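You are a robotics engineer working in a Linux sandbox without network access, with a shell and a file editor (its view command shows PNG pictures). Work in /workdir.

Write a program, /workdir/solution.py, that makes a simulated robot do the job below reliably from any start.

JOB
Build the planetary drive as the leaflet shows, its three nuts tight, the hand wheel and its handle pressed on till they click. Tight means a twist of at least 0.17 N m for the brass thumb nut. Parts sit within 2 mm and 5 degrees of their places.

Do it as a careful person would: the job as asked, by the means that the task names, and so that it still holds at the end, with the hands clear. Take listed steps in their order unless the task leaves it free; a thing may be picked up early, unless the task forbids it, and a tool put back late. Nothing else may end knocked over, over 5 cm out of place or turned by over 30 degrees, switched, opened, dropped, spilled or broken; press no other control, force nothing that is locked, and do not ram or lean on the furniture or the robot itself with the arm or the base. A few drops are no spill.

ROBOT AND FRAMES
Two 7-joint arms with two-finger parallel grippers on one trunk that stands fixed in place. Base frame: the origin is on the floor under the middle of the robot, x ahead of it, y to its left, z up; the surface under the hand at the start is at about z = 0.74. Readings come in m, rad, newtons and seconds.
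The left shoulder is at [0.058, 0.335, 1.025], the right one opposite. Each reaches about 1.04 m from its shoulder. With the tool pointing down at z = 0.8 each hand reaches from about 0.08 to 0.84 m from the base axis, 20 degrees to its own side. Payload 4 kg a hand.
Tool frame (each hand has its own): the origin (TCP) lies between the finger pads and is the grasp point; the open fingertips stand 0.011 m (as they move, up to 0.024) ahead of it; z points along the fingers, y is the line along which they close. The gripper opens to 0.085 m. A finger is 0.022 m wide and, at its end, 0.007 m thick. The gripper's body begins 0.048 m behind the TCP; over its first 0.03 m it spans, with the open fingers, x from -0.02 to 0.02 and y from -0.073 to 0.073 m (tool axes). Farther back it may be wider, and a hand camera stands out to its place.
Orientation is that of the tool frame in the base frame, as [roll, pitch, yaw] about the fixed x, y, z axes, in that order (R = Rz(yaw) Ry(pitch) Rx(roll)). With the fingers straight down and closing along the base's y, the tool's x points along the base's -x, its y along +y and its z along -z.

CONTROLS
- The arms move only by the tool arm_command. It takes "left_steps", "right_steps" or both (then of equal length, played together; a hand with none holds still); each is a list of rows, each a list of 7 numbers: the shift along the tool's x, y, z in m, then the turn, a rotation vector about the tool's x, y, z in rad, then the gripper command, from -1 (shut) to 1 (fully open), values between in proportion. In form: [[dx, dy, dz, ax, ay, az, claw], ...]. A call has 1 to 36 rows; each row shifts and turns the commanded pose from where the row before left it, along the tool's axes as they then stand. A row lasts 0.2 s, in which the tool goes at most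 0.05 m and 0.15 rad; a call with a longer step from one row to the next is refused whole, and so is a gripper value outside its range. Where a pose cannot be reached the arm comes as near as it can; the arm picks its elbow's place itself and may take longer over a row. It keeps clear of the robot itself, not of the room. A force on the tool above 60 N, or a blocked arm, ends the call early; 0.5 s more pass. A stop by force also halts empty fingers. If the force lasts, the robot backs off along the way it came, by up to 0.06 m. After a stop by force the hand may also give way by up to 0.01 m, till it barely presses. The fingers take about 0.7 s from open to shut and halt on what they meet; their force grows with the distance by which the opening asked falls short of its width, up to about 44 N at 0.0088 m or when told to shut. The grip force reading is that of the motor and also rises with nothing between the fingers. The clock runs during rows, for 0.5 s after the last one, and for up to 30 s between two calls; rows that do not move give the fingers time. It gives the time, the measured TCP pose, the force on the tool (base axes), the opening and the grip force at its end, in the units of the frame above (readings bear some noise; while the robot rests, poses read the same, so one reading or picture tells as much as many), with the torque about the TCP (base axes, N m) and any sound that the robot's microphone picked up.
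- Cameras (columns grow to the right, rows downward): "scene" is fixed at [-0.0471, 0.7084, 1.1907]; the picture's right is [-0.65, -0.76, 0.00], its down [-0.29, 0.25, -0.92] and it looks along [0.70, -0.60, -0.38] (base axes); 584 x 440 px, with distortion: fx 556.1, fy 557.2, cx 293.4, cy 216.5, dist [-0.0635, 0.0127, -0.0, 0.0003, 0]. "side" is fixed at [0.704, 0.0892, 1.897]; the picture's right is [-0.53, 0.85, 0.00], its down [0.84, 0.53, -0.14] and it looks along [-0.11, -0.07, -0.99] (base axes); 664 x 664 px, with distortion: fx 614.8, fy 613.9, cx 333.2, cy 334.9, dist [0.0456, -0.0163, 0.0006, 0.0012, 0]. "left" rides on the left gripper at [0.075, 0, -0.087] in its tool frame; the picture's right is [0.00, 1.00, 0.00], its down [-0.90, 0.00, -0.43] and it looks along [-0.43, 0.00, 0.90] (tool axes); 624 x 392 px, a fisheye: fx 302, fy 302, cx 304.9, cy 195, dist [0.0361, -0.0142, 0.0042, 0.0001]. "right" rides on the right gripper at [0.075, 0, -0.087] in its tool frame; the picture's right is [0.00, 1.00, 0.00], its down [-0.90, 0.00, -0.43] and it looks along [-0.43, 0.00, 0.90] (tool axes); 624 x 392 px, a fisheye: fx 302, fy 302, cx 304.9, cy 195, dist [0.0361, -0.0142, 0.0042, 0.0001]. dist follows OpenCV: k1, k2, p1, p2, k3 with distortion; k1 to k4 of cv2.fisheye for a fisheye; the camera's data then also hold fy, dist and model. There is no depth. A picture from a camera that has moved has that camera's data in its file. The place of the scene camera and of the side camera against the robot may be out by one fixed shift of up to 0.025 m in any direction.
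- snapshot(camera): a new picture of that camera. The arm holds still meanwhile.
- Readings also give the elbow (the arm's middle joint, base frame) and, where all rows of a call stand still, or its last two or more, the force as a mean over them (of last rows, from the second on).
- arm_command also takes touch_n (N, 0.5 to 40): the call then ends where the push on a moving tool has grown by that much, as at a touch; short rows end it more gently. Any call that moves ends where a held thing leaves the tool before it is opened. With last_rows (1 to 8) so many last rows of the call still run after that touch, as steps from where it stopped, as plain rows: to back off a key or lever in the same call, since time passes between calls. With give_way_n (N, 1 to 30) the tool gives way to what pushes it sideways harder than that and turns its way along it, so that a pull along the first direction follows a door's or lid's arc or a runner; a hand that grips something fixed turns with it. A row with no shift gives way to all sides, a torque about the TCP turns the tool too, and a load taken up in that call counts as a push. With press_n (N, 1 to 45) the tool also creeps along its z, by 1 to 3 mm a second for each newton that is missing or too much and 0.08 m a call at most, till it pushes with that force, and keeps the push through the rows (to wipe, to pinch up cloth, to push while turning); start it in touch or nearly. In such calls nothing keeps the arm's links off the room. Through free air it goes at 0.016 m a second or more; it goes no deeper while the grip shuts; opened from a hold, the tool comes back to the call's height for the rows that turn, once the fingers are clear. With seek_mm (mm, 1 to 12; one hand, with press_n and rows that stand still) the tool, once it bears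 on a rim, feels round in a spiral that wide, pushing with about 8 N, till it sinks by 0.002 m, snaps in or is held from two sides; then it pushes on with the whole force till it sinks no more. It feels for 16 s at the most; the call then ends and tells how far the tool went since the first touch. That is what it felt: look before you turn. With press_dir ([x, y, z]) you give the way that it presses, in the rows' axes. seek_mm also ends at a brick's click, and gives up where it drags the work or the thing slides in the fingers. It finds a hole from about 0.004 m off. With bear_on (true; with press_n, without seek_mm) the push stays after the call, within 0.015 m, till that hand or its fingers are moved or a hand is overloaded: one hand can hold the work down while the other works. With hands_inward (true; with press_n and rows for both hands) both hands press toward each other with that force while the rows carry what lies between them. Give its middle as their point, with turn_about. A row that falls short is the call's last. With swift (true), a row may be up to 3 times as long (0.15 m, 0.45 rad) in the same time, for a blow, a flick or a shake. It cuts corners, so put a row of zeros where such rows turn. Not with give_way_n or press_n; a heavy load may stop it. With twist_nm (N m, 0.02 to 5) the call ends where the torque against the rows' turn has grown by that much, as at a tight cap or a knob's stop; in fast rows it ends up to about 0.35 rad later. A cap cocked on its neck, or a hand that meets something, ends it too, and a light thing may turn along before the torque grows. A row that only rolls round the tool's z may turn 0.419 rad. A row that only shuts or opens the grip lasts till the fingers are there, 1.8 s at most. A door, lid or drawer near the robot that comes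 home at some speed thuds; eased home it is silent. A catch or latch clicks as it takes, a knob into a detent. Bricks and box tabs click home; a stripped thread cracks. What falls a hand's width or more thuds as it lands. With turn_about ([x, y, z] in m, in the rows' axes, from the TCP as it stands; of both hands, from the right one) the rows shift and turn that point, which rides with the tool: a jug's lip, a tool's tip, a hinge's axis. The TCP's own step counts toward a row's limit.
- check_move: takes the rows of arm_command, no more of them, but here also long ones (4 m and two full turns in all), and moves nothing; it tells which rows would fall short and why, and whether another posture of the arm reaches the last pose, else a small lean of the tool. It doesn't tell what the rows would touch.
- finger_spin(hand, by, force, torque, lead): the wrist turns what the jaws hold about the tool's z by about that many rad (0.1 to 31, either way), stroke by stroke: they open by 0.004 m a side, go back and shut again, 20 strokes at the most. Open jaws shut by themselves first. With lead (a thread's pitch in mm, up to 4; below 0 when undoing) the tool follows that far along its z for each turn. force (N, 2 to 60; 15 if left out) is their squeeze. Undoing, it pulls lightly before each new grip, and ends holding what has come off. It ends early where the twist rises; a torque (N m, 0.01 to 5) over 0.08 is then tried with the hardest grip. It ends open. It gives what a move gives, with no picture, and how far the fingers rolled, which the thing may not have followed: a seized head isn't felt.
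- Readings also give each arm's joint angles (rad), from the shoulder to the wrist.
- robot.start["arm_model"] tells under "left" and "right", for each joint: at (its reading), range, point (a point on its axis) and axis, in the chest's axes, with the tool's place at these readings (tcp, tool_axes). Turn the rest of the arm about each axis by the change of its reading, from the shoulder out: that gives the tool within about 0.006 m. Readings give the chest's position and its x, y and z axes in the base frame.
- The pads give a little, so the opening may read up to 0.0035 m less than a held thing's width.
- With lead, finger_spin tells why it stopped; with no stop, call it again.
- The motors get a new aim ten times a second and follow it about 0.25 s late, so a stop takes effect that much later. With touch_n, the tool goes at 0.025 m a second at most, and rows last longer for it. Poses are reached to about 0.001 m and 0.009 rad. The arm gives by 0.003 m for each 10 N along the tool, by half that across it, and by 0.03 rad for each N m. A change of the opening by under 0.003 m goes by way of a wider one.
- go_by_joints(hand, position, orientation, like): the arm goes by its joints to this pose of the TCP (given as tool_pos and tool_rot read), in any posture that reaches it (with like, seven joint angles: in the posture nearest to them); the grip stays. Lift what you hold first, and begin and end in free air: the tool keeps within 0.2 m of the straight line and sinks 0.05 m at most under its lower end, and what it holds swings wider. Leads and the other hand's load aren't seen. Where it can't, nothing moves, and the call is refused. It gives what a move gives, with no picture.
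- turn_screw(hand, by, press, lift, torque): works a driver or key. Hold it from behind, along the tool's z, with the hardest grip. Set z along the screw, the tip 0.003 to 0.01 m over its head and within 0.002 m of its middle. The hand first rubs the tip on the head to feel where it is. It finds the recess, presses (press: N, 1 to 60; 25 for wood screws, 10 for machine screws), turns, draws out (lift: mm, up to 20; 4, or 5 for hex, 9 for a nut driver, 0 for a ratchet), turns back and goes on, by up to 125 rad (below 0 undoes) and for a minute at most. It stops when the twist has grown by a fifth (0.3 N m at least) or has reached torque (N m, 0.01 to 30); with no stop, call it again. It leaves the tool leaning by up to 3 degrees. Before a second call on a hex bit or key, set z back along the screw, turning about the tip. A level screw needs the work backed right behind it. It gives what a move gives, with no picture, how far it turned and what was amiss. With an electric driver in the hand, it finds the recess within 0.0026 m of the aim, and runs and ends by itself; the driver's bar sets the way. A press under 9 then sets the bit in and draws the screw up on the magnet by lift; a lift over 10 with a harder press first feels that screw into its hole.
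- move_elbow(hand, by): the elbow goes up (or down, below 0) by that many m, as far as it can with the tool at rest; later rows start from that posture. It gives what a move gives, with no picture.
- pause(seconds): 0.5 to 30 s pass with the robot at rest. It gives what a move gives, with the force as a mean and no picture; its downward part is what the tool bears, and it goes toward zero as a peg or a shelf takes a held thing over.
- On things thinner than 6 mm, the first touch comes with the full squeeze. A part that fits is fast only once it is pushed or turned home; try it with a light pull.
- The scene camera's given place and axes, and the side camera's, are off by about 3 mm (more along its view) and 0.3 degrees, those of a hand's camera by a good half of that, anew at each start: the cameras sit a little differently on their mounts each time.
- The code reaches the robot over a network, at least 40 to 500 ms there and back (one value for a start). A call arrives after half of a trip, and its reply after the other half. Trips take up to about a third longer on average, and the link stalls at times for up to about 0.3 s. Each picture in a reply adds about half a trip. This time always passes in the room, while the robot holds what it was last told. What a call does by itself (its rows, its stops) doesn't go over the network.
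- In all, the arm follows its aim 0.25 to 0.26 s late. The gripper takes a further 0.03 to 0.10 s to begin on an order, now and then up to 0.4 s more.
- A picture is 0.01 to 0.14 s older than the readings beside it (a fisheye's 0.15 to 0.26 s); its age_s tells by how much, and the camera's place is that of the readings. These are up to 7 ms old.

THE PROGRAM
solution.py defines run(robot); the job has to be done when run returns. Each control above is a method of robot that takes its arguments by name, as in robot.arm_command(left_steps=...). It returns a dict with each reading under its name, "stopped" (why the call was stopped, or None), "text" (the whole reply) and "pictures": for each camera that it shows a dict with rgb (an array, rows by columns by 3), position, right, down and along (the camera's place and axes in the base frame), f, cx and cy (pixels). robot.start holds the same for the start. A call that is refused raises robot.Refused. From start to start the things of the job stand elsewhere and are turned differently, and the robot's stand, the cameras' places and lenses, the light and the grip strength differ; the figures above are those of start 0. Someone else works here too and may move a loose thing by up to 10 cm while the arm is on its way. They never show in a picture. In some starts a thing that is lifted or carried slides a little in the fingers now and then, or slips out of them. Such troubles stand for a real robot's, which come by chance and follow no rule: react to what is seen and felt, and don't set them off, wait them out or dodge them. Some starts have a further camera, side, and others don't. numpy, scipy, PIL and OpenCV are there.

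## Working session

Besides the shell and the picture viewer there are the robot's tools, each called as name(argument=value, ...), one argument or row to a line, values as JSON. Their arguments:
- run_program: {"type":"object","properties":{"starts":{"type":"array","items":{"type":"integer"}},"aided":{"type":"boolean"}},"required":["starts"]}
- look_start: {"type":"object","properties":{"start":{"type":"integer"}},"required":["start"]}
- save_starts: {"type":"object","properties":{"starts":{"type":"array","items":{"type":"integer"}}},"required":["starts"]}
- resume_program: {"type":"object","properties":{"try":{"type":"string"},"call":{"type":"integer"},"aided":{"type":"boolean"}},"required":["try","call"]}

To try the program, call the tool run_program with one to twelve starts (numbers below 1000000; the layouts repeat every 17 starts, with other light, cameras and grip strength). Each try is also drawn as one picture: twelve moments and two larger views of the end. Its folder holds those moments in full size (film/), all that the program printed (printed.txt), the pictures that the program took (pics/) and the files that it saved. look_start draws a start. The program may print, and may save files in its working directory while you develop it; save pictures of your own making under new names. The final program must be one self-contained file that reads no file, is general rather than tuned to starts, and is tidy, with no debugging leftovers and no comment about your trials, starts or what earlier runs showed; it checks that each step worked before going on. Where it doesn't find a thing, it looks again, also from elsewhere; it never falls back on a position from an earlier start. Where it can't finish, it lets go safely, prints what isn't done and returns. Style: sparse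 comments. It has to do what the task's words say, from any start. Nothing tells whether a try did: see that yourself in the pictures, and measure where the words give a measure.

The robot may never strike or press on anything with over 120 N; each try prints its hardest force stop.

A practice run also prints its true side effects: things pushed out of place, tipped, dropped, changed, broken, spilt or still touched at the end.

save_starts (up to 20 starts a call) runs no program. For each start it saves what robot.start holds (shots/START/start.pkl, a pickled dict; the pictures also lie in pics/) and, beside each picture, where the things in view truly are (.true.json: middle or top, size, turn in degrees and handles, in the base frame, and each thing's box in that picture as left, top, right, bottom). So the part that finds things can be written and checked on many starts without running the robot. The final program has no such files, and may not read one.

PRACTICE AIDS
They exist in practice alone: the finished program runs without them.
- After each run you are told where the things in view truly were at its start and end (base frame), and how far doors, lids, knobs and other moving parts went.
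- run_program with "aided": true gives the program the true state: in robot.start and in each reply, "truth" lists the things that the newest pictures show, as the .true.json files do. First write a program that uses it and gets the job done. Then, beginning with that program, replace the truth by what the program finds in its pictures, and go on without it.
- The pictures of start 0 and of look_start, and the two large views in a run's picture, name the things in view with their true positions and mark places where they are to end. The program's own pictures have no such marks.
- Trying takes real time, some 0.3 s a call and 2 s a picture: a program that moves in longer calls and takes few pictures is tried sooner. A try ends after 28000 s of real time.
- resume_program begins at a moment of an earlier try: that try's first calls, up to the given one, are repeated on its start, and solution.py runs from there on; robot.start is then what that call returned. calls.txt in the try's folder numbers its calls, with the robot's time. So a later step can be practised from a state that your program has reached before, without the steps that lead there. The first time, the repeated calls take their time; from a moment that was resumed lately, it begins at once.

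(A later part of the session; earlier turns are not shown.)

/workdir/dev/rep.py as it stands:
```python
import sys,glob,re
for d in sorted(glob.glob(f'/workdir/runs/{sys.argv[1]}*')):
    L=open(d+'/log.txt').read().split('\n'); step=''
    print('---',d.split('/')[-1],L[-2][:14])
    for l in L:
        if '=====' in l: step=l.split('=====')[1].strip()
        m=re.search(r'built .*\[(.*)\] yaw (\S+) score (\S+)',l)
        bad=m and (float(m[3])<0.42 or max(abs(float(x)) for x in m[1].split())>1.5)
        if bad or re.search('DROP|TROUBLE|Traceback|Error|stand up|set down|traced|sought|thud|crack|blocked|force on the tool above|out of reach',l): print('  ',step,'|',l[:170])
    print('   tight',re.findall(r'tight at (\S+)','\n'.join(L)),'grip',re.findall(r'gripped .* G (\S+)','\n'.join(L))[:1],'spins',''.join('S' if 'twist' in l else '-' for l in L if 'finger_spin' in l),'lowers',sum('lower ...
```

```bash
cd /workdir; python dev/rep.py 036 | grep -v "provoked\|set down" | sed 's/\[[0-9]* [0-9]*s\]//' | cut -c1-130 | awk '!(p==$0){print} {p=$0}'
```

```text
--- 036_start119   
   0 bearing |  DROP bearing [  0.   0. 105.]
   0 bearing |    built bearing [-1.31 -1.55  0.8 ] yaw 0.0 score 0.15
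   0 bearing |    traced bearing score 0.00 False
   0 bearing |    traced bearing score 0.09 at [720.3 506.7 792.7] tilt 30
   0 bearing |    traced bearing score 0.09 at [684.7 501.4 823.3] tilt 12
   0 bearing |    traced bearing score 0.13 at [ 597.3 -453.2  842.2] tilt 44
   3 planet |  DROP planet [-73.  30.  84.]
   3 planet |    built planet [-0.8   1.34  2.87] yaw 0.3 score 0.16
   3 planet |    traced planet score 0.53 at [592.6  72.5 745.7] tilt 19
   3 planet |    traced bearing score 0.17 at [686.3  11.5 762.2] tilt 53
   3 planet |    traced bearing score 0.20 at [513.5 435.5 756.5] tilt 49
   3 planet |    traced planet score 0.55 at [592.9  72.5 745.3] tilt 20
   3 planet |    traced bearing score 0.16 at [660.3  62.2 796.5] tilt 27
   3 planet |    traced bearing score 0.10 at [728.6 498.7 856.1] tilt 14
   3 planet |  stand up planet left [593.  73. 745.] tilt 20 wound 3.1 lean 18 width 16
   3 planet |    traced planet score 0.56 at [505.   21.6 739.8] tilt 1
   3 planet |    traced bearing score 0.11 at [565.8  41.  861. ] tilt 45
   12 bridge |  DROP bridge [ -1. 109. 109.]
   12 bridge |    traced bridge score 0.50 at [681.6 167.9 742.9] tilt 5
   12 bridge |    traced bearing score 0.00 False
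   12 bridge |    traced bearing score 0.18 at [512.1 435.6 758.7] tilt 50
   12 bridge |    traced bearing score 0.18 at [1049.8 -138.7  853.6] tilt 15
   12 bridge |    traced bearing score 0.06 at [764.2 555.5 861.4] tilt 20
   12 bridge |  TROUBLE the bridge is not between the fingers
   12 bridge |    traced bearing score 0.00 False
   12 bridge |    traced bearing score 0.20 at [512.8 435.5 753.7] tilt 47
   12 bridge |    traced bearing score 0.09 at [869.4 575.3 814.4] tilt 21
   12 bridge |    traced bearing score 0.10 at [651.4 -65.6 821.6] tilt 25
   12 bridge |    sought [ 0.   -0.15 -1.3 ] rot [-0.3 -0.5  0.5] F [0.6 0.3 1.1] w 10.0
   13 bearing |  TROUBLE no bearing in sight
   13 bearing |    built bearing [-0.88 -0.14 -2.45] yaw 0.0 score 0.28
   13 bearing |    traced bearing score 0.00 False
   13 bearing |    traced bearing score 0.19 at [512.3 435.9 756.7] tilt 47
   13 bearing |    traced bearing score 0.03 at [807.1 540.4 851.2] tilt 37
   13 bearing |    traced bearing score 0.14 at [ 627.5 -479.1  848.5] tilt 6
   13 bearing |  TROUBLE no bearing in sight
   13 bearing |    traced bearing score 0.25 at [ 755.3 -579.8  748.8] tilt 39
   13 bearing |    traced bearing score 0.36 at [512.1 433.9 751.7] tilt 90
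   13 bearing |  stand up bearing left [512. 434. 752.] tilt 90 wound 0.4 lean 18 width 26
   13 bearing |    traced bearing score 0.55 at [503.7  37.8 739.2] tilt 1
   17 wheel |  DROP wheel [ -2.  -8. 121.]
   17 wheel |    traced handle score 0.54 at [ 703.1 -121.6  740.2] tilt 0
   17 wheel |    traced wheel score 0.00 False
   17 wheel |    traced wheel score 0.41 at [734.1 -85.6 759.9] tilt 160
   17 wheel |  stand up wheel right [734. -86. 760.] tilt 160 wound 0.2 lean 36 width 54
   17 wheel |    traced wheel score 0.54 at [489.4  46.9 740.1] tilt 0
   17 wheel |  TROUBLE the wheel cannot be brought to its place in this grip
   tight ['-0.08', '-0.08', '-0.11'] grip ['36.0'] spins SSSSSS lowers 23
--- 036_start120    
   2 ring |  TROUBLE the ring is not where it was
   2 ring |    traced ring score 0.61 at [650.9 201.2 739.9] tilt 0
   2 ring |     ! arm_command ['left hand out of reach, approached as far as the arm can: row 3 (row 3: joint 4 at its end (1 is a
   2 ring |    sought [18.5  35.84 42.94] rot [4.8 0.9 1.3] F [ 1.   0.8 -1. ] w 0.0
   2 ring |     ! arm_command ['left hand out of reach, approached as far as the arm can: row 3 (row 3: joint 4 at its end (1 is a
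   2 ring |    sought [ 16.49  40.8  -33.3 ] rot [ 3.2  4.5 -0. ] F [-0.7 -0.1 -0.3] w 0.0
   2 ring |    built ring [ 0.23 -0.67  0.32] yaw 0.4 score 0.16
   2 ring |  TROUBLE the ring is not seated
   2 ring |    built ring [-0.7  -0.6   0.03] yaw 0.1 score 0.13
   2 ring |    traced ring score 0.59 at [621.3 -38.  829. ] tilt 8
   2 ring |    traced sun carrier score 0.45 at [747.5 -19.4 740.4] tilt 1
   2 ring |  stand up ring left [621. -38. 829.] tilt 8 wound 1.2 lean 0 width 18
   2 ring |    traced ring score 0.60 at [347.1  -3.3 740.3] tilt 0
   3 planet |  DROP planet [-70.   7.  70.]
   3 planet |    built planet [-0.14 -0.17  0.21] yaw 2.2 score 0.18
   3 planet |    traced planet score 0.55 at [556.   -6.9 747.9] tilt 1
   3 planet |  stand up planet left [556.  -7. 748.] tilt 1 wound 0.6 lean 6 width 33
   3 planet |    traced planet score 0.61 at [477.9 -74.6 739.9] tilt 0
   9 planet |  DROP planet [  9. -54. 105.]
   9 planet |    built planet [-1.92  0.2   0.68] yaw 2.3 score 0.22
   9 planet |    traced planet score 0.55 at [ 633.5 -176.5  759.5] tilt 180
   9 planet |  stand up planet right [ 634. -176.  760.] tilt 180 wound 4.7 lean 48 width 33
   9 planet |    traced planet score 0.58 at [486.6 -35.9 759.8] tilt 180
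   9 planet |  stand up planet right [487. -36. 760.] tilt 180 wound 4.6 lean 60 width 33
   9 planet |    traced planet score 0.51 at [439.    0.1 759.9] tilt 179
   9 planet |  stand up planet right [439.   0. 760.] tilt 179 wound 2.3 lean 48 width 33
   9 planet |    traced planet score 0.53 at [485.4 -37.9 760. ] tilt 179
   9 planet |  stand up planet right [485. -38. 760.] tilt 179 wound 1.9 lean 48 width 33
   9 planet |    traced planet score 0.41 at [495.  -43.2 760. ] tilt 137
   9 planet |  stand up planet right [495. -43. 760.] tilt 137 wound 0.7 lean 30 width 33
   9 planet |    traced planet score 0.52 at [447.7 -12.3 740.9] tilt 0
   14 nut |  TROUBLE the right hand was stopped: stopped in row 7 (right hand): the held thing left the tool; the commanded pose i
   14 nut |    traced nut score 0.54 at [ 392.6 -257.6  752.8] tilt 90
   14 nut |  stand up nut right [ 393. -258.  753.] tilt 90 wound 2.8 lean 42 width 24
   14 nut |    traced nut score 0.62 at [455.8 -20.5 740.6] tilt 2
   15 nut |     ! arm_command ['heard: thud']
   15 nut |  DROP nut [-32.  54. 108.]
   15 nut |    traced nut score 0.62 at [515.   41.9 745.5] tilt 48
   15 nut |  stand up nut left [515.  42. 746.] tilt 48 wound 0.6 lean 12 width 24
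   15 nut |    traced nut score 0.57 at [455.  -19.9 739.8] tilt 1
   tight ['0.36', '0.35', '0.33'] grip ['21.8'] spins S-S-S- lowers 22
--- 036_start122 
   0 bearing |  DROP bearing [ -1.   0. 110.]
   0 bearing |    built bearing [-1.24 -1.86 -0.04] yaw 0.0 score 0.16
   0 bearing |    traced bearing score 0.68 at [667.1 113.6 746.9] tilt 32
   0 bearing |  TROUBLE no way to grip the bearing
   0 bearing |    traced bearing score 0.67 at [667.3 113.5 747. ] tilt 32
   0 bearing |  TROUBLE no way to grip the bearing
   0 bearing |    traced bearing score 0.66 at [667.1 113.5 747. ] tilt 32
   0 bearing |  TROUBLE no way to grip the bearing
   0 bearing |    traced bearing score 0.65 at [667.2 113.8 747. ] tilt 32
   0 bearing |  TROUBLE no way to grip the bearing
   0 bearing |    traced bearing score 0.67 at [667.1 113.6 747.1] tilt 32
   0 bearing |  TROUBLE no way to grip the bearing
   0 bearing |    traced bearing score 0.65 at [667.1 113.7 746.9] tilt 32
   0 bearing |  TROUBLE no way to grip the bearing
   0 bearing |    traced bearing score 0.68 at [667.  113.4 747. ] tilt 32
   0 bearing |  TROUBLE no way to grip the bearing
   0 bearing |  Traceback (most recent call last):
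   tight [] grip ['22.6'] spins  lowers 0
--- 036_start123 
   1 pulley carrier |  DROP pulley carrier [ -0.   0. 110.]
   1 pulley carrier |    built pulley carrier [-0.99 -1.48 -3.36] yaw -1.5 score 0.17
   1 pulley carrier |    traced pulley carrier score 0.00 False
   1 pulley carrier |  TROUBLE no pulley carrier in sight
   1 pulley carrier |    traced pulley carrier score 0.00 False
   1 pulley carrier |  TROUBLE no pulley carrier in sight
   1 pulley carrier |    traced pulley carrier score 0.00 False
   1 pulley carrier |  TROUBLE no pulley carrier in sight
   1 pulley carrier |    traced pulley carrier score 0.00 False
   1 pulley carrier |  TROUBLE no pulley carrier in sight
   1 pulley carrier |    traced pulley carrier score 0.00 False
   1 pulley carrier |  TROUBLE no pulley carrier in sight
   1 pulley carrier |    traced pulley carrier score 0.00 False
   1 pulley carrier |  TROUBLE no pulley carrier in sight
   1 pulley carrier |    traced pulley carrier score 0.00 False
   1 pulley carrier |  TROUBLE no pulley carrier in sight
   1 pulley carrier |  Traceback (most recent call last):
   tight [] grip ['28.3'] spins  lowers 1
--- 036_start124 
   0 bearing |     ! arm_command ['heard: thud']
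   0 bearing |  DROP bearing [ -8. -16. 110.]
   0 bearing |    built bearing [-1.11  1.27 -1.91] yaw 0.0 score 0.23
   0 bearing |    traced bearing score 0.63 at [604.7  -3.8 753.2] tilt 23
   0 bearing |  stand up bearing right [605.  -4. 753.] tilt 23 wound 4.4 lean 6 width 26
   0 bearing |    traced bearing score 0.54 at [413.6  41.  739.5] tilt 1
   2 ring |  TROUBLE the left hand was stopped: stopped in row 9 (left hand): the held thing left the tool; the commanded pose is 
   2 ring |    built ring [-0.07 -0.18 -0.26] yaw 0.1 score 0.08
   2 ring |    traced ring score 0.56 at [699.9 103.7 740.4] tilt 0
   3 planet |    built planet [ 1.   -0.95  0.06] yaw -1.6 score 0.35
   3 planet |  TROUBLE the planet is not seated
   4 planet |  DROP planet [-32.  27. 107.]
   4 planet |    built planet [-0.81 -0.64  0.18] yaw 0.6 score 0.18
   4 planet |    traced planet score 0.43 at [593.3  20.2 762.4] tilt 54
   4 planet |  TROUBLE no way to grip the planet
   4 planet |    traced planet score 0.43 at [593.2  20.1 762.3] tilt 55
   4 planet |  TROUBLE no way to grip the planet
   4 planet |    traced planet score 0.44 at [593.3  20.  762.3] tilt 55
   4 planet |  TROUBLE no way to grip the planet
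   4 planet |    traced planet score 0.43 at [593.3  20.1 762.3] tilt 54
   4 planet |  TROUBLE no way to grip the planet
   4 planet |    traced planet score 0.41 at [593.3  20.  762.2] tilt 54
   4 planet |  TROUBLE no way to grip the planet
   4 planet |    traced planet score 0.41 at [593.3  20.1 762.4] tilt 54
   4 planet |  TROUBLE no way to grip the planet
   4 planet |    traced planet score 0.43 at [593.3  20.3 762.2] tilt 54
   4 planet |  TROUBLE no way to grip the planet
   4 planet |  Traceback (most recent call last):
   tight [] grip ['25.9'] spins  lowers 9
--- 036_start126 
   0 bearing |  TROUBLE the bearing is not where it was
   0 bearing |    traced bearing score 0.68 at [547.1 -99.  739.7] tilt 0
   2 ring |  DROP ring [  6.  18. 109.]
   2 ring |    built ring [0.33 0.8  1.06] yaw -0.4 score 0.16
   2 ring |    traced ring score 0.56 at [619.4 108.3 781.6] tilt 31
   2 ring |  stand up ring left [619. 108. 782.] tilt 31 wound 3.1 lean 6 width 18
   2 ring |    traced ring score 0.61 at [355.3 160.8 740. ] tilt 0
   3 planet |    built planet [ 1.08  0.96 -1.37] yaw 6.2 score 0.37
   4 planet |    built planet [-0.76 -1.52 -0.18] yaw 0.7 score 0.25
   4 planet |  TROUBLE the planet is not seated
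   4 planet |    built planet [ 0.09  0.28 -0.21] yaw -3.2 score 0.28
   4 planet |    traced planet score 0.45 at [588.8  79.  770. ] tilt 32
   4 planet |  stand up planet left [589.  79. 770.] tilt 32 wound 2.0 lean 6 width 16
   4 planet |    traced planet score 0.60 at [495.3 181.4 740.2] tilt 1
   4 planet |    built planet [-0.03  0.82  0.39] yaw 3.3 score 0.23
   4 planet |  TROUBLE the planet is not seated
   4 planet |    built planet [-0.24  1.19 -1.75] yaw -1.9 score 0.26
   4 planet |    traced planet score 0.49 at [578.7  86.3 747.8] tilt 1
   4 planet |  TROUBLE no way to grip the planet
   4 planet |    traced planet score 0.52 at [578.5  86.2 748.1] tilt 1
   4 planet |  TROUBLE no way to grip the planet
   4 planet |    traced planet score 0.53 at [578.6  86.4 748.1] tilt 0
   4 planet |  TROUBLE no way to grip the planet
   4 planet |    traced planet score 0.52 at [578.7  86.3 748.1] tilt 1
   4 planet |  TROUBLE no way to grip the planet
   4 planet |    traced planet score 0.55 at [578.6  86.3 748.4] tilt 0
   4 planet |  TROUBLE no way to grip the planet
   4 planet |    traced planet score 0.53 at [578.6  86.2 747.6] tilt 1
   4 planet |  TROUBLE no way to grip the planet
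   4 planet |  Traceback (most recent call last):
   tight [] grip ['36.9'] spins  lowers 6
```

```bash
cd /workdir; sed -n '/===== 2/,/stand up/p' runs/036_start120/log.txt | grep -v "stray\|seen \|(look" | cut -c1-260 | head -30; echo; sed -n '/===== 3/,/===== 4/p' runs/036_start124/log.txt | grep -v "stray\|seen " | cut -c1-200 | head -30
```

```text
[71 123s] ===== 2 ring
[71 123s] direct [2.2, 2.2]
[71 123s] pick ring left [721. 188. 740.] yaw 3.45 lean 0
[73 126s] TROUBLE the ring is not where it was
[90 157s]   traced ring score 0.61 at [650.9 201.2 739.9] tilt 0
[90 157s] direct [2.7, 2.1]
[90 157s] pick ring left [651. 201. 740.] yaw 4.52 lean 0
[96 169s]   gripped 18.2 err [-0.6  0.8  0.9] F [ 0.3 -0.4  1.4] G 22.2
[99 173s]   hold fixed [-0.5  0.1 -0. ] [ 0.  0. -0.] 0.75; moved [-0.5  0.1 -0. ] [ 0.  0. -0.] 0.75; free [-0.5  0.2 -0.3] [-0.  -0.2 -0. ] 0.77;
[105 178s]   over seat: yaw 4.71 lean 0 miss 0.77 [ 0.03 -0.58 66.28] rot [-0.4  0.1  0.2] F [ 1.1 -1.4 -0.6] w 18.2
[106 180s]    ! arm_command ['stopped in row 1 (left hand): touch']
[106 180s]   lowered [ 0.23 -0.78 66.08] rot [-0.4  0.1  0.2] F [ 0.1 -0.5  0.7] w 18.2
[107 186s]    ! arm_command ['left hand out of reach, approached as far as the arm can: row 3 (row 3: joint 4 at its end (1 is at the shoulder); short by 0.0 m and 0.0 rad)', 'the left tool went since the first touch: [0.0187, 0.0347, -0.024]', 'stopped in row
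[107 186s]   sought [18.5  35.84 42.94] rot [4.8 0.9 1.3] F [ 1.   0.8 -1. ] w 0.0
[108 203s]    ! arm_command ['left hand out of reach, approached as far as the arm can: row 3 (row 3: joint 4 at its end (1 is at the shoulder); short by 0.0 m and 0.0 rad)', 'the left tool went since the first touch: [-0.0003, 0.0044, -0.0376]']
[108 203s]   sought [ 16.49  40.8  -33.3 ] rot [ 3.2  4.5 -0. ] F [-0.7 -0.1 -0.3] w 0.0
[112 208s]   built ring [ 0.23 -0.67  0.32] yaw 0.4 score 0.16
[112 208s] TROUBLE the ring is not seated
[120 220s]   carrier by 0.2 to -0.1 score 0.51
[120 220s]   built ring [-0.7  -0.6   0.03] yaw 0.1 score 0.13
[128 236s]   traced ring score 0.59 at [621.3 -38.  829. ] tilt 8
[136 256s]   traced sun carrier score 0.45 at [747.5 -19.4 740.4] tilt 1
[137 256s]    ! check_move ['every row is in reach']
[138 256s]    ! check_move ['every row is in reach']
[139 256s]    ! check_move ['every row is in reach']
[139 256s] stand up ring left [621. -38. 829.] tilt 8 wound 1.2 lean 0 width 18

[160 278s] ===== 3 planet
[160 278s] direct [0.8, 3.1, 0.8, 0.8, 2.2, 2.2]
[160 278s] pick planet left [476. -96. 740.] yaw 3.13 lean 0
[162 281s]    (look 53 left) [ 0.6  1.  -0.4  1.2  0.4  1.  -1.1]
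[167 287s]   gripped 16.1 err [-0.3  0.4 -0.2] F [-0.2 -1.1 -0.4] G 25.4
[170 291s]    (look 54 left) [ 0.3  1.1 -0.5  0.9  0.5  1.3 -0.2]
[170 291s]   hold fixed [ 0.2 -0.1  0. ] [ 0.   0.  -0.1] 0.44; moved [ 0.2 -0.1  0. ] [ 0.   0.  -0.1] 0.44; free [ 0.7 -0.1 -0.6] [ 0.   0.9 -0.1] 0.46;
[176 296s]   over seat: yaw 2.62 lean 0 miss 0.26 [-0.16 -0.07 20.47] rot [-0.4 -0.   0.1] F [-0.9  0.9  0.8] w 16.1
[177 297s]    ! arm_command ['stopped in row 1 (left hand): touch']
[177 297s]   lowered [ 1.12  0.63 13.38] rot [-0.4 -0.1  0.1] F [0.3 0.8 1.6] w 16.1
[178 298s]    ! arm_command ['stopped in row 1 (left hand): touch']
[178 298s]   lowered [ 1.06  0.87 12.97] rot [-0.2 -0.2  0.1] F [0.7 2.  1.7] w 16.1
[181 301s]    ! arm_command ['stopped in row 1 (left hand): touch']
[181 301s]   lowered [ 1.49 -0.48 13.67] rot [ 0.2 -0.2  7.4] F [0.7 2.2 2.7] w 16.1
[182 302s]    ! arm_command ['stopped in row 1 (left hand): touch']
[182 302s]   lowered [ 1.07 -0.78 14.07] rot [ 0.1 -0.   7.5] F [1.1 1.6 2.6] w 16.1
[185 305s]    ! arm_command ['stopped in row 1 (left hand): touch']
[185 305s]   lowered [-0.39 -0.34  9.67] rot [-0.1  0.2 -7.5] F [-0.4  0.3  1.1] w 16.1
[188 308s]   lowered [ 0.4  -1.32  0.57] rot [ 0.2 -0.1 15.1] F [ 1.4 -0.1 -1.7] w 16.1
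[192 313s]    (look 55 left) [ 0.4  1.  -0.4  0.8  0.4  1.4 -0.4]
[192 313s]   built planet [ 1.   -0.95  0.06] yaw -1.6 score 0.35
[192 313s]   carrier by -3.0 to -3.0 score 0.63
[192 313s] TROUBLE the planet is not seated
[194 316s]    (look 56 left) [ 0.4  1.  -0.2  0.8  0.2  1.4 -1.5]
[196 319s]    (look 57 left) [ 0.3  1.  -0.5  0.8  0.4  1.4 -0.2]
[198 323s]    (look 58 left) [ 0.3  1.  -0.8  0.8  0.6  1.5  1.3]
[200 326s]    (look 59 left) [ 0.2  1.1 -1.   0.8  0.8  1.5  2.7]
[200 326s]   carrier by 0.1 to -2.8 score 0.54
[200 326s]   built planet [ 0.06 -0.16  0.16] yaw 0.0 score 0.60
[200 326s]   carrier by -0.0 to -2.9 score 0.60
```

```bash
cd /workdir; ls; ls src dev; wc -l src/*
```

```text
bak
dev
pics
runs
shots
solution.py
src
start0
dev:
build.py
dimfit.py
dv.py
fake.py
final.py
fitdims.py
geo.py
leaf.py
lib0.py
main1.py
main2.py
main3.py
main4.py
main5.py
main6.py
main7.py
mount0.pkl
rep.py
stray.py
sub.py
truth.py
v.py
z_dev.py

src:
a_core.py
b_shapes.py
c_parts.py
d_vision.py
e_find.py
f_arm.py
g_plan.py
h_bench.py
i_hand.py
j_job.py
   94 src/a_core.py
  109 src/b_shapes.py
   52 src/c_parts.py
  165 src/d_vision.py
  342 src/e_find.py
  202 src/f_arm.py
  251 src/g_plan.py
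  183 src/h_bench.py
  176 src/i_hand.py
  363 src/j_job.py
 1937 total
```

```bash
cd /workdir; cat src/j_job.py
```

```text
# ---------------------------------------------------------------- the job

NUT_SEAT, THREAD, THREAD_LENGTH, FIRST_TURN = 87.4, 1.0, 6.2, 0.9
CARRIER_YAW = np.pi / 3
FASTENED = ('nut', 'wheel', 'handle')


class Step:
    """`seat` gives the part's place, `rise` is how far above that it first touches, and the hand lets go `short` above it."""

    def __init__(self, kind, seat, rise, put, finish=None, short=0.0):
        self.kind, self.seat, self.rise, self.put, self.finish, self.short = kind, seat, rise, put, finish, short


class Job(Handler):
    def seat(self, height, radius=0.0, angle=0.0, yaw=0.0):
        return self.base.pose @ upright(*polar(radius, angle)[:2], height, yaw)

    def inward(self, T):
        return (self.base.place - T[:3, 3]) * [1, 1, 0] / PIN_CIRCLE

    def carrier(self):
        return [p for p in self.built if 'carrier' in p.kind][-1]

    def planets(self):
        return [p for p in self.built[self.built.index(self.carrier()):] if p.kind == 'planet']

    def carrier_turn(self):
        """How far the uppermost carrier is turned from where the leaflet has it."""
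        return wrap(yaw_of(inverse(self.base.pose) @ self.carrier().pose) - CARRIER_YAW, THIRD)

    def steps(self):
        def planet(height, spoke):
            a = CARRIER_YAW + self.carrier_turn() + spoke
            return self.seat(height, PIN_CIRCLE - 0.6, a, -2 * a - TOOTH / 2)

        def sun(height):
            nominal = CARRIER_YAW + 4 * self.carrier_turn()
            planets = [inverse(self.base.pose) @ p.pose for p in self.planets()]
            wanted = np.array([2 * np.arctan2(T[1, 3], T[0, 3]) - yaw_of(T) + TOOTH / 2 for T in planets])
            return self.seat(height, yaw=nominal + np.angle(np.exp(12j * (wanted - nominal)).sum()) / 12)

        def stage(height):
            return [Step('ring', lambda: self.seat(height), 94.5 - height, self.slide_on),
                    *(Step('planet', lambda a=a: planet(height, a), 16.5, self.mesh) for a in SPOKES)]

        return [
            Step('bearing', lambda: self.seat(9), 7.5, self.slide_on),
            Step('pulley carrier', lambda: self.seat(10.5, yaw=CARRIER_YAW), 5.5, self.slide_on),
            *stage(30.2),
            Step('sun carrier', lambda: sun(30.2), 13.5, self.mesh),
            *stage(55.2),
            Step('sun', lambda: sun(55.2), 13.5, self.mesh, self.set_train),
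            Step('bridge', lambda: self.seat(80.4), 25, self.slide_on),
            Step('bearing', lambda: self.seat(82.9), 22.5, self.slide_on, self.push_home, short=8.5),
            *(Step('nut', lambda a=a: self.seat(NUT_SEAT, STUD_CIRCLE, a), 9, self.start_thread, self.screw_down, THREAD_LENGTH)
              for a in SPOKES),
            Step('wheel', lambda: self.seat(96.3, yaw=-np.pi / 2), 8.5, self.press_on),
            Step('handle', lambda: self.built[-1].pose @ upright(WHEEL_PIN, 0, 12), 15, self.press_on)]

    def target(self, step):
        kind, seat = step.kind, step.seat()
        return Target(GRIPS[kind][1], alike(kind, shifted(seat, step.short * UP)), step.rise - step.short, self.obstacles(*self.loose),
                      FIRST_TURN * (kind == 'nut'), self.inward(seat) * (kind == 'planet'))

    def fit(self, step):
        self.stand_all_up()
        target = self.target(step)
        arm = self.fetch(step.kind, target)
        goal = self.bring(arm, target)
        step.put(arm, goal)
        part = self.release(arm, goal if step.kind == 'nut' else shifted(goal, -step.short * UP))
        self.loose.remove(part)
        self.built.append(part)
        if not self.inspect(arm) and step.kind not in FASTENED:
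            self.built.pop()
            raise Trouble(f'the {part.kind} is not seated')

    def bring(self, arm, target):
        """Brings the held part just over the target. Gives the one of its poses that it is headed for."""
        part = arm.held
        goal = target.best(arm, shifted(inverse(arm.hold), 1.5 * UP), arm.aim)[1]
        if goal is None:
            raise Trouble(f'the {part.kind} cannot be brought to its place in this grip')
        self.travel(arm, shifted(goal, UP * (target.rise + 10)) @ inverse(arm.hold))
        self.check_hold(arm)
        T = shifted(goal, (target.rise + 3) * UP) @ inverse(arm.hold)
        if not arm.move(T, speed=100):
            raise Trouble(f'the {part.kind} met something on the way down')
        holes = polar(STUD_CIRCLE, np.array(SPOKES)) if part.kind in ('ring', 'bridge') else [[0, 0, 0]]
        miss = arm.settle(T, 0.5, points=apply(arm.hold, holes))
        log(f'  over seat: yaw {arm.yaw_and_lean(T)[0]:.2f} lean {np.degrees(leaning(T) / 15):.0f} miss {miss:.2f}', where(arm, goal))
        return goal

    @staticmethod
    def above(arm, goal):
        return (arm.tool @ arm.hold)[2, 3] - goal[2, 3]

    def lower(self, arm, goal, force, beyond=4.0):
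        arm.move(shifted(arm.aim, -UP * (self.above(arm, goal) + beyond)), touch_n=force)
        log('  lowered', where(arm, goal))
        if arm.has_lost():
            raise Trouble(f'the {arm.held.kind} has slipped out')

    def seek(self, arm, goal):
        arm.send([arm.row()] * 3, press_n=12, seek_mm=3, press_dir=list(-arm.aim[2, :3]))
        log('  sought', where(arm, goal))

    def slide_on(self, arm, goal):
        self.lower(arm, goal, 10, 0.0 if arm.held.kind == 'bearing' and self.built else 4.0)
        for _ in range(2):
            if self.above(arm, goal) > 1.7:
                self.seek(arm, goal)
        if self.above(arm, goal) > 1.7:
            raise Trouble(f'the {arm.held.kind} does not go down')

    def mesh(self, arm, goal):
        """Lowers a gear without pushing, as the carriers tip easily. Where its teeth land on others, it is turned a little."""
        for turn in (0, 0.13, -0.13, 0.26):
            if turn:
                T = shifted(goal @ upright(0, 0, 0, turn), 0.7 * self.inward(goal) + UP * (self.above(arm, goal) + 2)) @ inverse(arm.hold)
                arm.move(T, speed=100)
                arm.settle(T, 0.6, 2)
            self.lower(arm, goal, 4, 0.0)
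            if self.above(arm, goal) > 11.5:
                self.lower(arm, goal, 4, 0.0)
            if self.above(arm, goal) < 6:
                return
        raise Trouble(f'the {arm.held.kind} does not mesh')

    def press_on(self, arm, goal):
        for force in (12, 10, 10):
            self.lower(arm, goal, force, 10)
            if arm.heard('click', 'snap'):
                return
        raise Trouble(f'the {arm.held.kind} does not click')

    def start_thread(self, arm, goal):
        for again in range(3):
            self.lower(arm, goal, 5)
            if again:
                self.seek(arm, goal)
            arm.move(shifted(arm.aim, -1.5 * UP))
            arm.turn(inverse(arm.hold), FIRST_TURN, THREAD)
            log('  turned', where(arm, goal))
            arm.move(shifted(arm.aim, 14 * UP), touch_n=6)
            log('  pulled', where(arm, goal))
            if self.above(arm, goal) < 2:
                return
            arm.turn(inverse(arm.hold), -FIRST_TURN)
        raise Trouble('the nut does not take the thread')

    def inspect(self, arm):
        """Draws back from the last part built and tells whether it is seen in its place."""
        part = self.built[-1]
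        self.lift(arm, max(TABLE + 135, part.place[2] + part.shape.height + 25) - (arm.aim[2, 3] - 24))
        arm.move(opening=85, rest=4)
        views = [arm.look()]
        seated = self.seated(part, views)
        if seated or part.kind == 'planet':
            self.follow_train(views)
        return seated

    def seated(self, part, views):
        if part.kind == 'wheel':
            part.pose = face_pin(views, part.pose)[0]
        pose, score = fit_pose(part.shape, views, part.pose, (1, 1, 1, 0, 0, 0.1 * bool(PERIOD[part.kind])), others=self.around(part))
        log(f'  built {part.kind} {np.round(pose[:3, 3] - part.place, 2)} yaw {np.degrees(yaw_of(inverse(part.pose) @ pose)):.1f} score {score:.2f}')
        if part.kind == 'wheel':
            part.pose = part.pose @ upright(0, 0, 0, yaw_of(inverse(part.pose) @ pose))
        return score > 0.35 and np.linalg.norm(pose[:3, 3] - part.place) < 2.5

    def around(self, *without):
        return [(p.shape, p.pose) for p in [self.base] + self.built if p not in without]

    def follow_train(self, views):
        """The carrier turns freely; this finds how it and its planets stand now."""
        if len(self.built) < 2 or any(p.kind == 'bridge' for p in self.built):
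            return
        carrier, planets = self.carrier(), self.planets()
        best = 0.0, 0.0
        for turn in (0, -0.1, 0.1, -0.2, 0.2):
            swing = self.base.pose @ upright(0, 0, 0, turn) @ inverse(self.base.pose)
            others = self.around(carrier, *planets) + [(p.shape, swing @ p.pose) for p in planets]
            pose, score = fit_pose(carrier.shape, views, swing @ carrier.pose, (1, 1, 0, 0, 0, 0.1), others=others)
            best = max(best, (score - 0.1 * abs(turn), yaw_of(inverse(carrier.pose) @ pose)))
        if best[0] > 0.25:
            self.turn_train(best[1])
        log(f'  carrier by {np.degrees(best[1]):.1f} to {np.degrees(self.carrier_turn()):.1f} score {best[0]:.2f}')
        if len(planets) == 3:
            found = [locate('planet', views, p.pose, 2.5, self.around(p)) for p in planets]
            arms = np.array([T[:2, 3] @ [1, 1j] for T, _ in found]), np.array([p.place[:2] @ [1, 1j] for p in planets])
            log('  planets', np.round([s for _, s in found], 2))
            if min(score for _, score in found) > 0.3:
                self.turn_train(np.angle(np.vdot(arms[1] - arms[1].mean(), arms[0])))
                for planet, (T, _) in zip(planets, found):
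                    planet.pose = upright(*planet.place, yaw_of(T))
            log(f'  carrier to {np.degrees(self.carrier_turn()):.1f}')

    def turn_train(self, angle):
        swing = self.base.pose @ upright(0, 0, 0, angle) @ inverse(self.base.pose)
        for part in self.built[self.built.index(self.carrier()):]:
            if part.kind != 'ring':
                part.pose = swing @ part.pose @ upright(0, 0, 0, angle * {'planet': -3, 'sun': 3}.get(part.kind, 0))

    def stroke(self, part, place, level):
        """The arm, the grasp, and the first and last yaw of the widest clockwise sweep in which it can hold the part."""
        points, best = self.obstacles(part), (0,)
        for arm, penalty in self.arm_costs():
            yaws = arm.bearing(place) + arm.sign * np.arange(0.2, 5.15, 0.1)[::-arm.sign]
            for pitch in np.radians([0, 9, -9, 14, -14]):
                grasp, count = grasp_at((level - 7 * abs(pitch)) * UP, 0, pitch, part.width), 0
                for i, yaw in enumerate(yaws):
                    T = upright(*place, yaw) @ grasp
                    count = count + 1 if arm.reaches(T) and clearance(T, part.width + SPARE, points) > 2 else 0
                    if count > best[0] + penalty:
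                        best = count, arm, grasp, yaws[i - count + 1], yaw
                if best[0] == len(yaws):
                    break
        if best[0] < 5:
            raise Trouble(f'no room to turn the {part.kind}')
        return best[1:]

    def reach_down(self, arm, T, opening):
        self.travel(arm, shifted(T, 22 * UP), opening)
        arm.settle(shifted(T, 22 * UP), 1.0, 2)
        return arm.move(shifted(arm.aim, -UP * (arm.tool[2, 3] - T[2, 3])), touch_n=5)

    def set_train(self):
        """Turns the sun gear till the planets stand between the studs, as on the leaflet."""
        sun = self.built[-1]
        for _ in range(3):
            if abs(self.carrier_turn()) < 0.035:
                return
            arm, grasp, first, last = self.stroke(sun, sun.place, 28)
            angle = np.clip(4 * self.carrier_turn() + 0.05 * np.sign(self.carrier_turn()), last - first, first - last)
            yaw = np.clip(arm.yaw_and_lean(arm.aim)[0], last + max(angle, 0), first + min(angle, 0))
            self.reach_down(arm, upright(*sun.place, yaw) @ grasp, sun.width + SPARE)
            arm.grip(sun.width - 5)
            before = arm.yaw_and_lean(arm.tool)[0]
            arm.turn(grasp, angle, twist_nm=0.15)
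            self.turn_train((arm.yaw_and_lean(arm.tool)[0] - before) / 4)
            arm.grip(sun.width + SPARE)
            self.inspect(arm)
        if abs(self.carrier_turn()) > 0.06:
            raise Trouble('the planets do not come to stand between the studs')

    def push_home(self):
        """The ribs keep the fingers from taking the bearing all the way, so their tips push it."""
        poses = [self.seat(0, yaw=yaw) @ grasp_at((self.built[-1].place[2] - TABLE + 7.8) * UP, 0, pitch, 14)
                 for pitch in (0, 0.1, -0.1) for yaw in np.pi / 6 + np.arange(6) * np.pi / 3]
        _, (arm, T) = cheapest([(penalty + leaning(T) + turning(arm, arm.aim, T), (arm, T))
                                for arm, penalty in self.arm_costs() for T in poses if arm.reaches(T)], lambda *_: 0)
        self.reach_down(arm, shifted(T, 3 * UP), 14)
        arm.move(shifted(arm.aim, -UP * (arm.tool[2, 3] - T[2, 3] + 6)), touch_n=12)
        high = arm.tool[2, 3] - T[2, 3]
        log('  pushed', np.round(arm.tool[:3, 3] - T[:3, 3], 1), arm.force)
        self.lift(arm, 35)
        if high > 2:
            raise Trouble('the bearing does not go down')

    def screw_down(self):
        nut, floor = self.built[-1], TABLE + NUT_SEAT
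        arm, grasp, first, last = self.stroke(nut, [*nut.place[:2], floor], 9.0)
        log('  strokes', arm.side, round(leaning(grasp) / 15, 2), first, last)

        def poise(yaw):
            if abs(arm.yaw_and_lean(arm.aim)[0] - yaw) > 0.02:
                arm.turn(grasp, arm.yaw_and_lean(arm.aim)[0] - yaw)
            arm.settle(upright(*nut.place[:2], max(nut.place[2] - 1, floor), yaw) @ grasp, 1.0, 4, height=1.2)

        def tighten(torque):
            poise((first + last) / 2 + 0.2)
            arm.read(self.robot.finger_spin(hand=arm.side, by=0.8, lead=THREAD, force=60, torque=torque))
            arm.aim, arm.asked = arm.tool, nut.width + SPARE
            return 'twist' in (arm.reply['stopped'] or '')

        self.reach_down(arm, upright(*nut.place, first) @ grasp, nut.width + SPARE)
        pinch = 4.5
        for _ in range(int(50 / (first - last)) + 3):
            poise(first)
            arm.grip(nut.width - pinch)
            if arm.opening < nut.width - 2.5:
                raise Trouble('the nut is not between the fingers')
            pinch = np.clip(pinch * 19 / max(arm.squeeze, 1), 4.5, 12)
            free = arm.turn(grasp, first - last, THREAD * (nut.place[2] > floor + 1.5), twist_nm=0.1)
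            nut.pose = shifted(nut.pose, UP * THREAD * (arm.yaw_and_lean(arm.tool)[0] - first) / (2 * np.pi))
            log(f'  stroke at {nut.place[2] - floor:.2f} tool {(arm.tool @ inverse(grasp))[2, 3] - floor:.1f} w {arm.opening:.1f} F {arm.force} G {arm.squeeze}')
            arm.grip(nut.width + SPARE)
            left = nut.place[2] - floor
            if (not free or left < -0.5) and tighten(0.18):
                break
        else:
            raise Trouble('the nut does not get tight')
        log(f'  tight at {left:.2f}')
        if left > 2.5:
            raise Trouble('the nut jams above its seat')
        # For a margin; a weak grip slips before it gets there.
        tighten(0.25)
        nut.pose = upright(*nut.place[:2], floor)
        self.inspect(arm)

    def adopt(self, step, views):
        """Takes a part that is missing as built where it has fallen into its place."""
        part = Part(step.kind, step.seat())
        if PERIOD[part.kind] == TOOTH:
            part.pose = upright(*part.place, yaw_of(locate(part.kind, views, part.pose, 1, self.around())[0]))
        if self.seated(part, views) and colour_match(part.kind, views, part.pose) > 0.4:
            self.built.append(part)
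            self.follow_train(views)

    def recover(self, step, tries):
        """Looks over the place where something went wrong. `step` is the one still to be fitted, if any."""
        centre = apply(self.active.tool, [0, 0, 24])
        self.free_hand()
        views = self.circle(centre, 170)
        if apart(centre, self.base.place) < 120:
            self.follow_train(views)
            if step and step.kind in self.missing() and step.kind not in FASTENED:
                self.adopt(step, views)
        self.look_round(views, centre)
        if self.missing():
            self.comb((0, 70, -70)[tries % 3])

    def attempt(self, step):
        count = len(self.built)
        for tries in range(8):
            try:
                if tries:
                    self.recover(step if len(self.built) == count else None, tries)
                elif self.missing() and not self.built:
                    self.comb(70)
                if len(self.built) == count:
                    self.fit(step)
                return step.finish and step.finish()
            except Exception as trouble:
                log('TROUBLE', trouble if isinstance(trouble, Trouble) else _tb.format_exc())
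                print(f'{step.kind}: {trouble}')
        raise Trouble(f'the {step.kind} could not be fitted')

    def withdraw(self):
        """Lets go of whatever is held and takes the hand clear."""
        for _ in range(3 * bool(self.active)):
            try:
                self.free_hand()
                return self.park(self.active)
            except Exception as trouble:
                print(f'withdrawing: {trouble}')


def run(robot):
    job = Job(robot)
    steps = job.steps()
    try:
        job.survey()
        while steps:
            job.attempt(steps[0])
            steps.pop(0)
        print('The drive is built.')
    except Exception as trouble:
        log(_tb.format_exc())
        print(f'Stopped: {trouble}. Not done: {", ".join(step.kind for step in steps)}.')
    job.withdraw()
```

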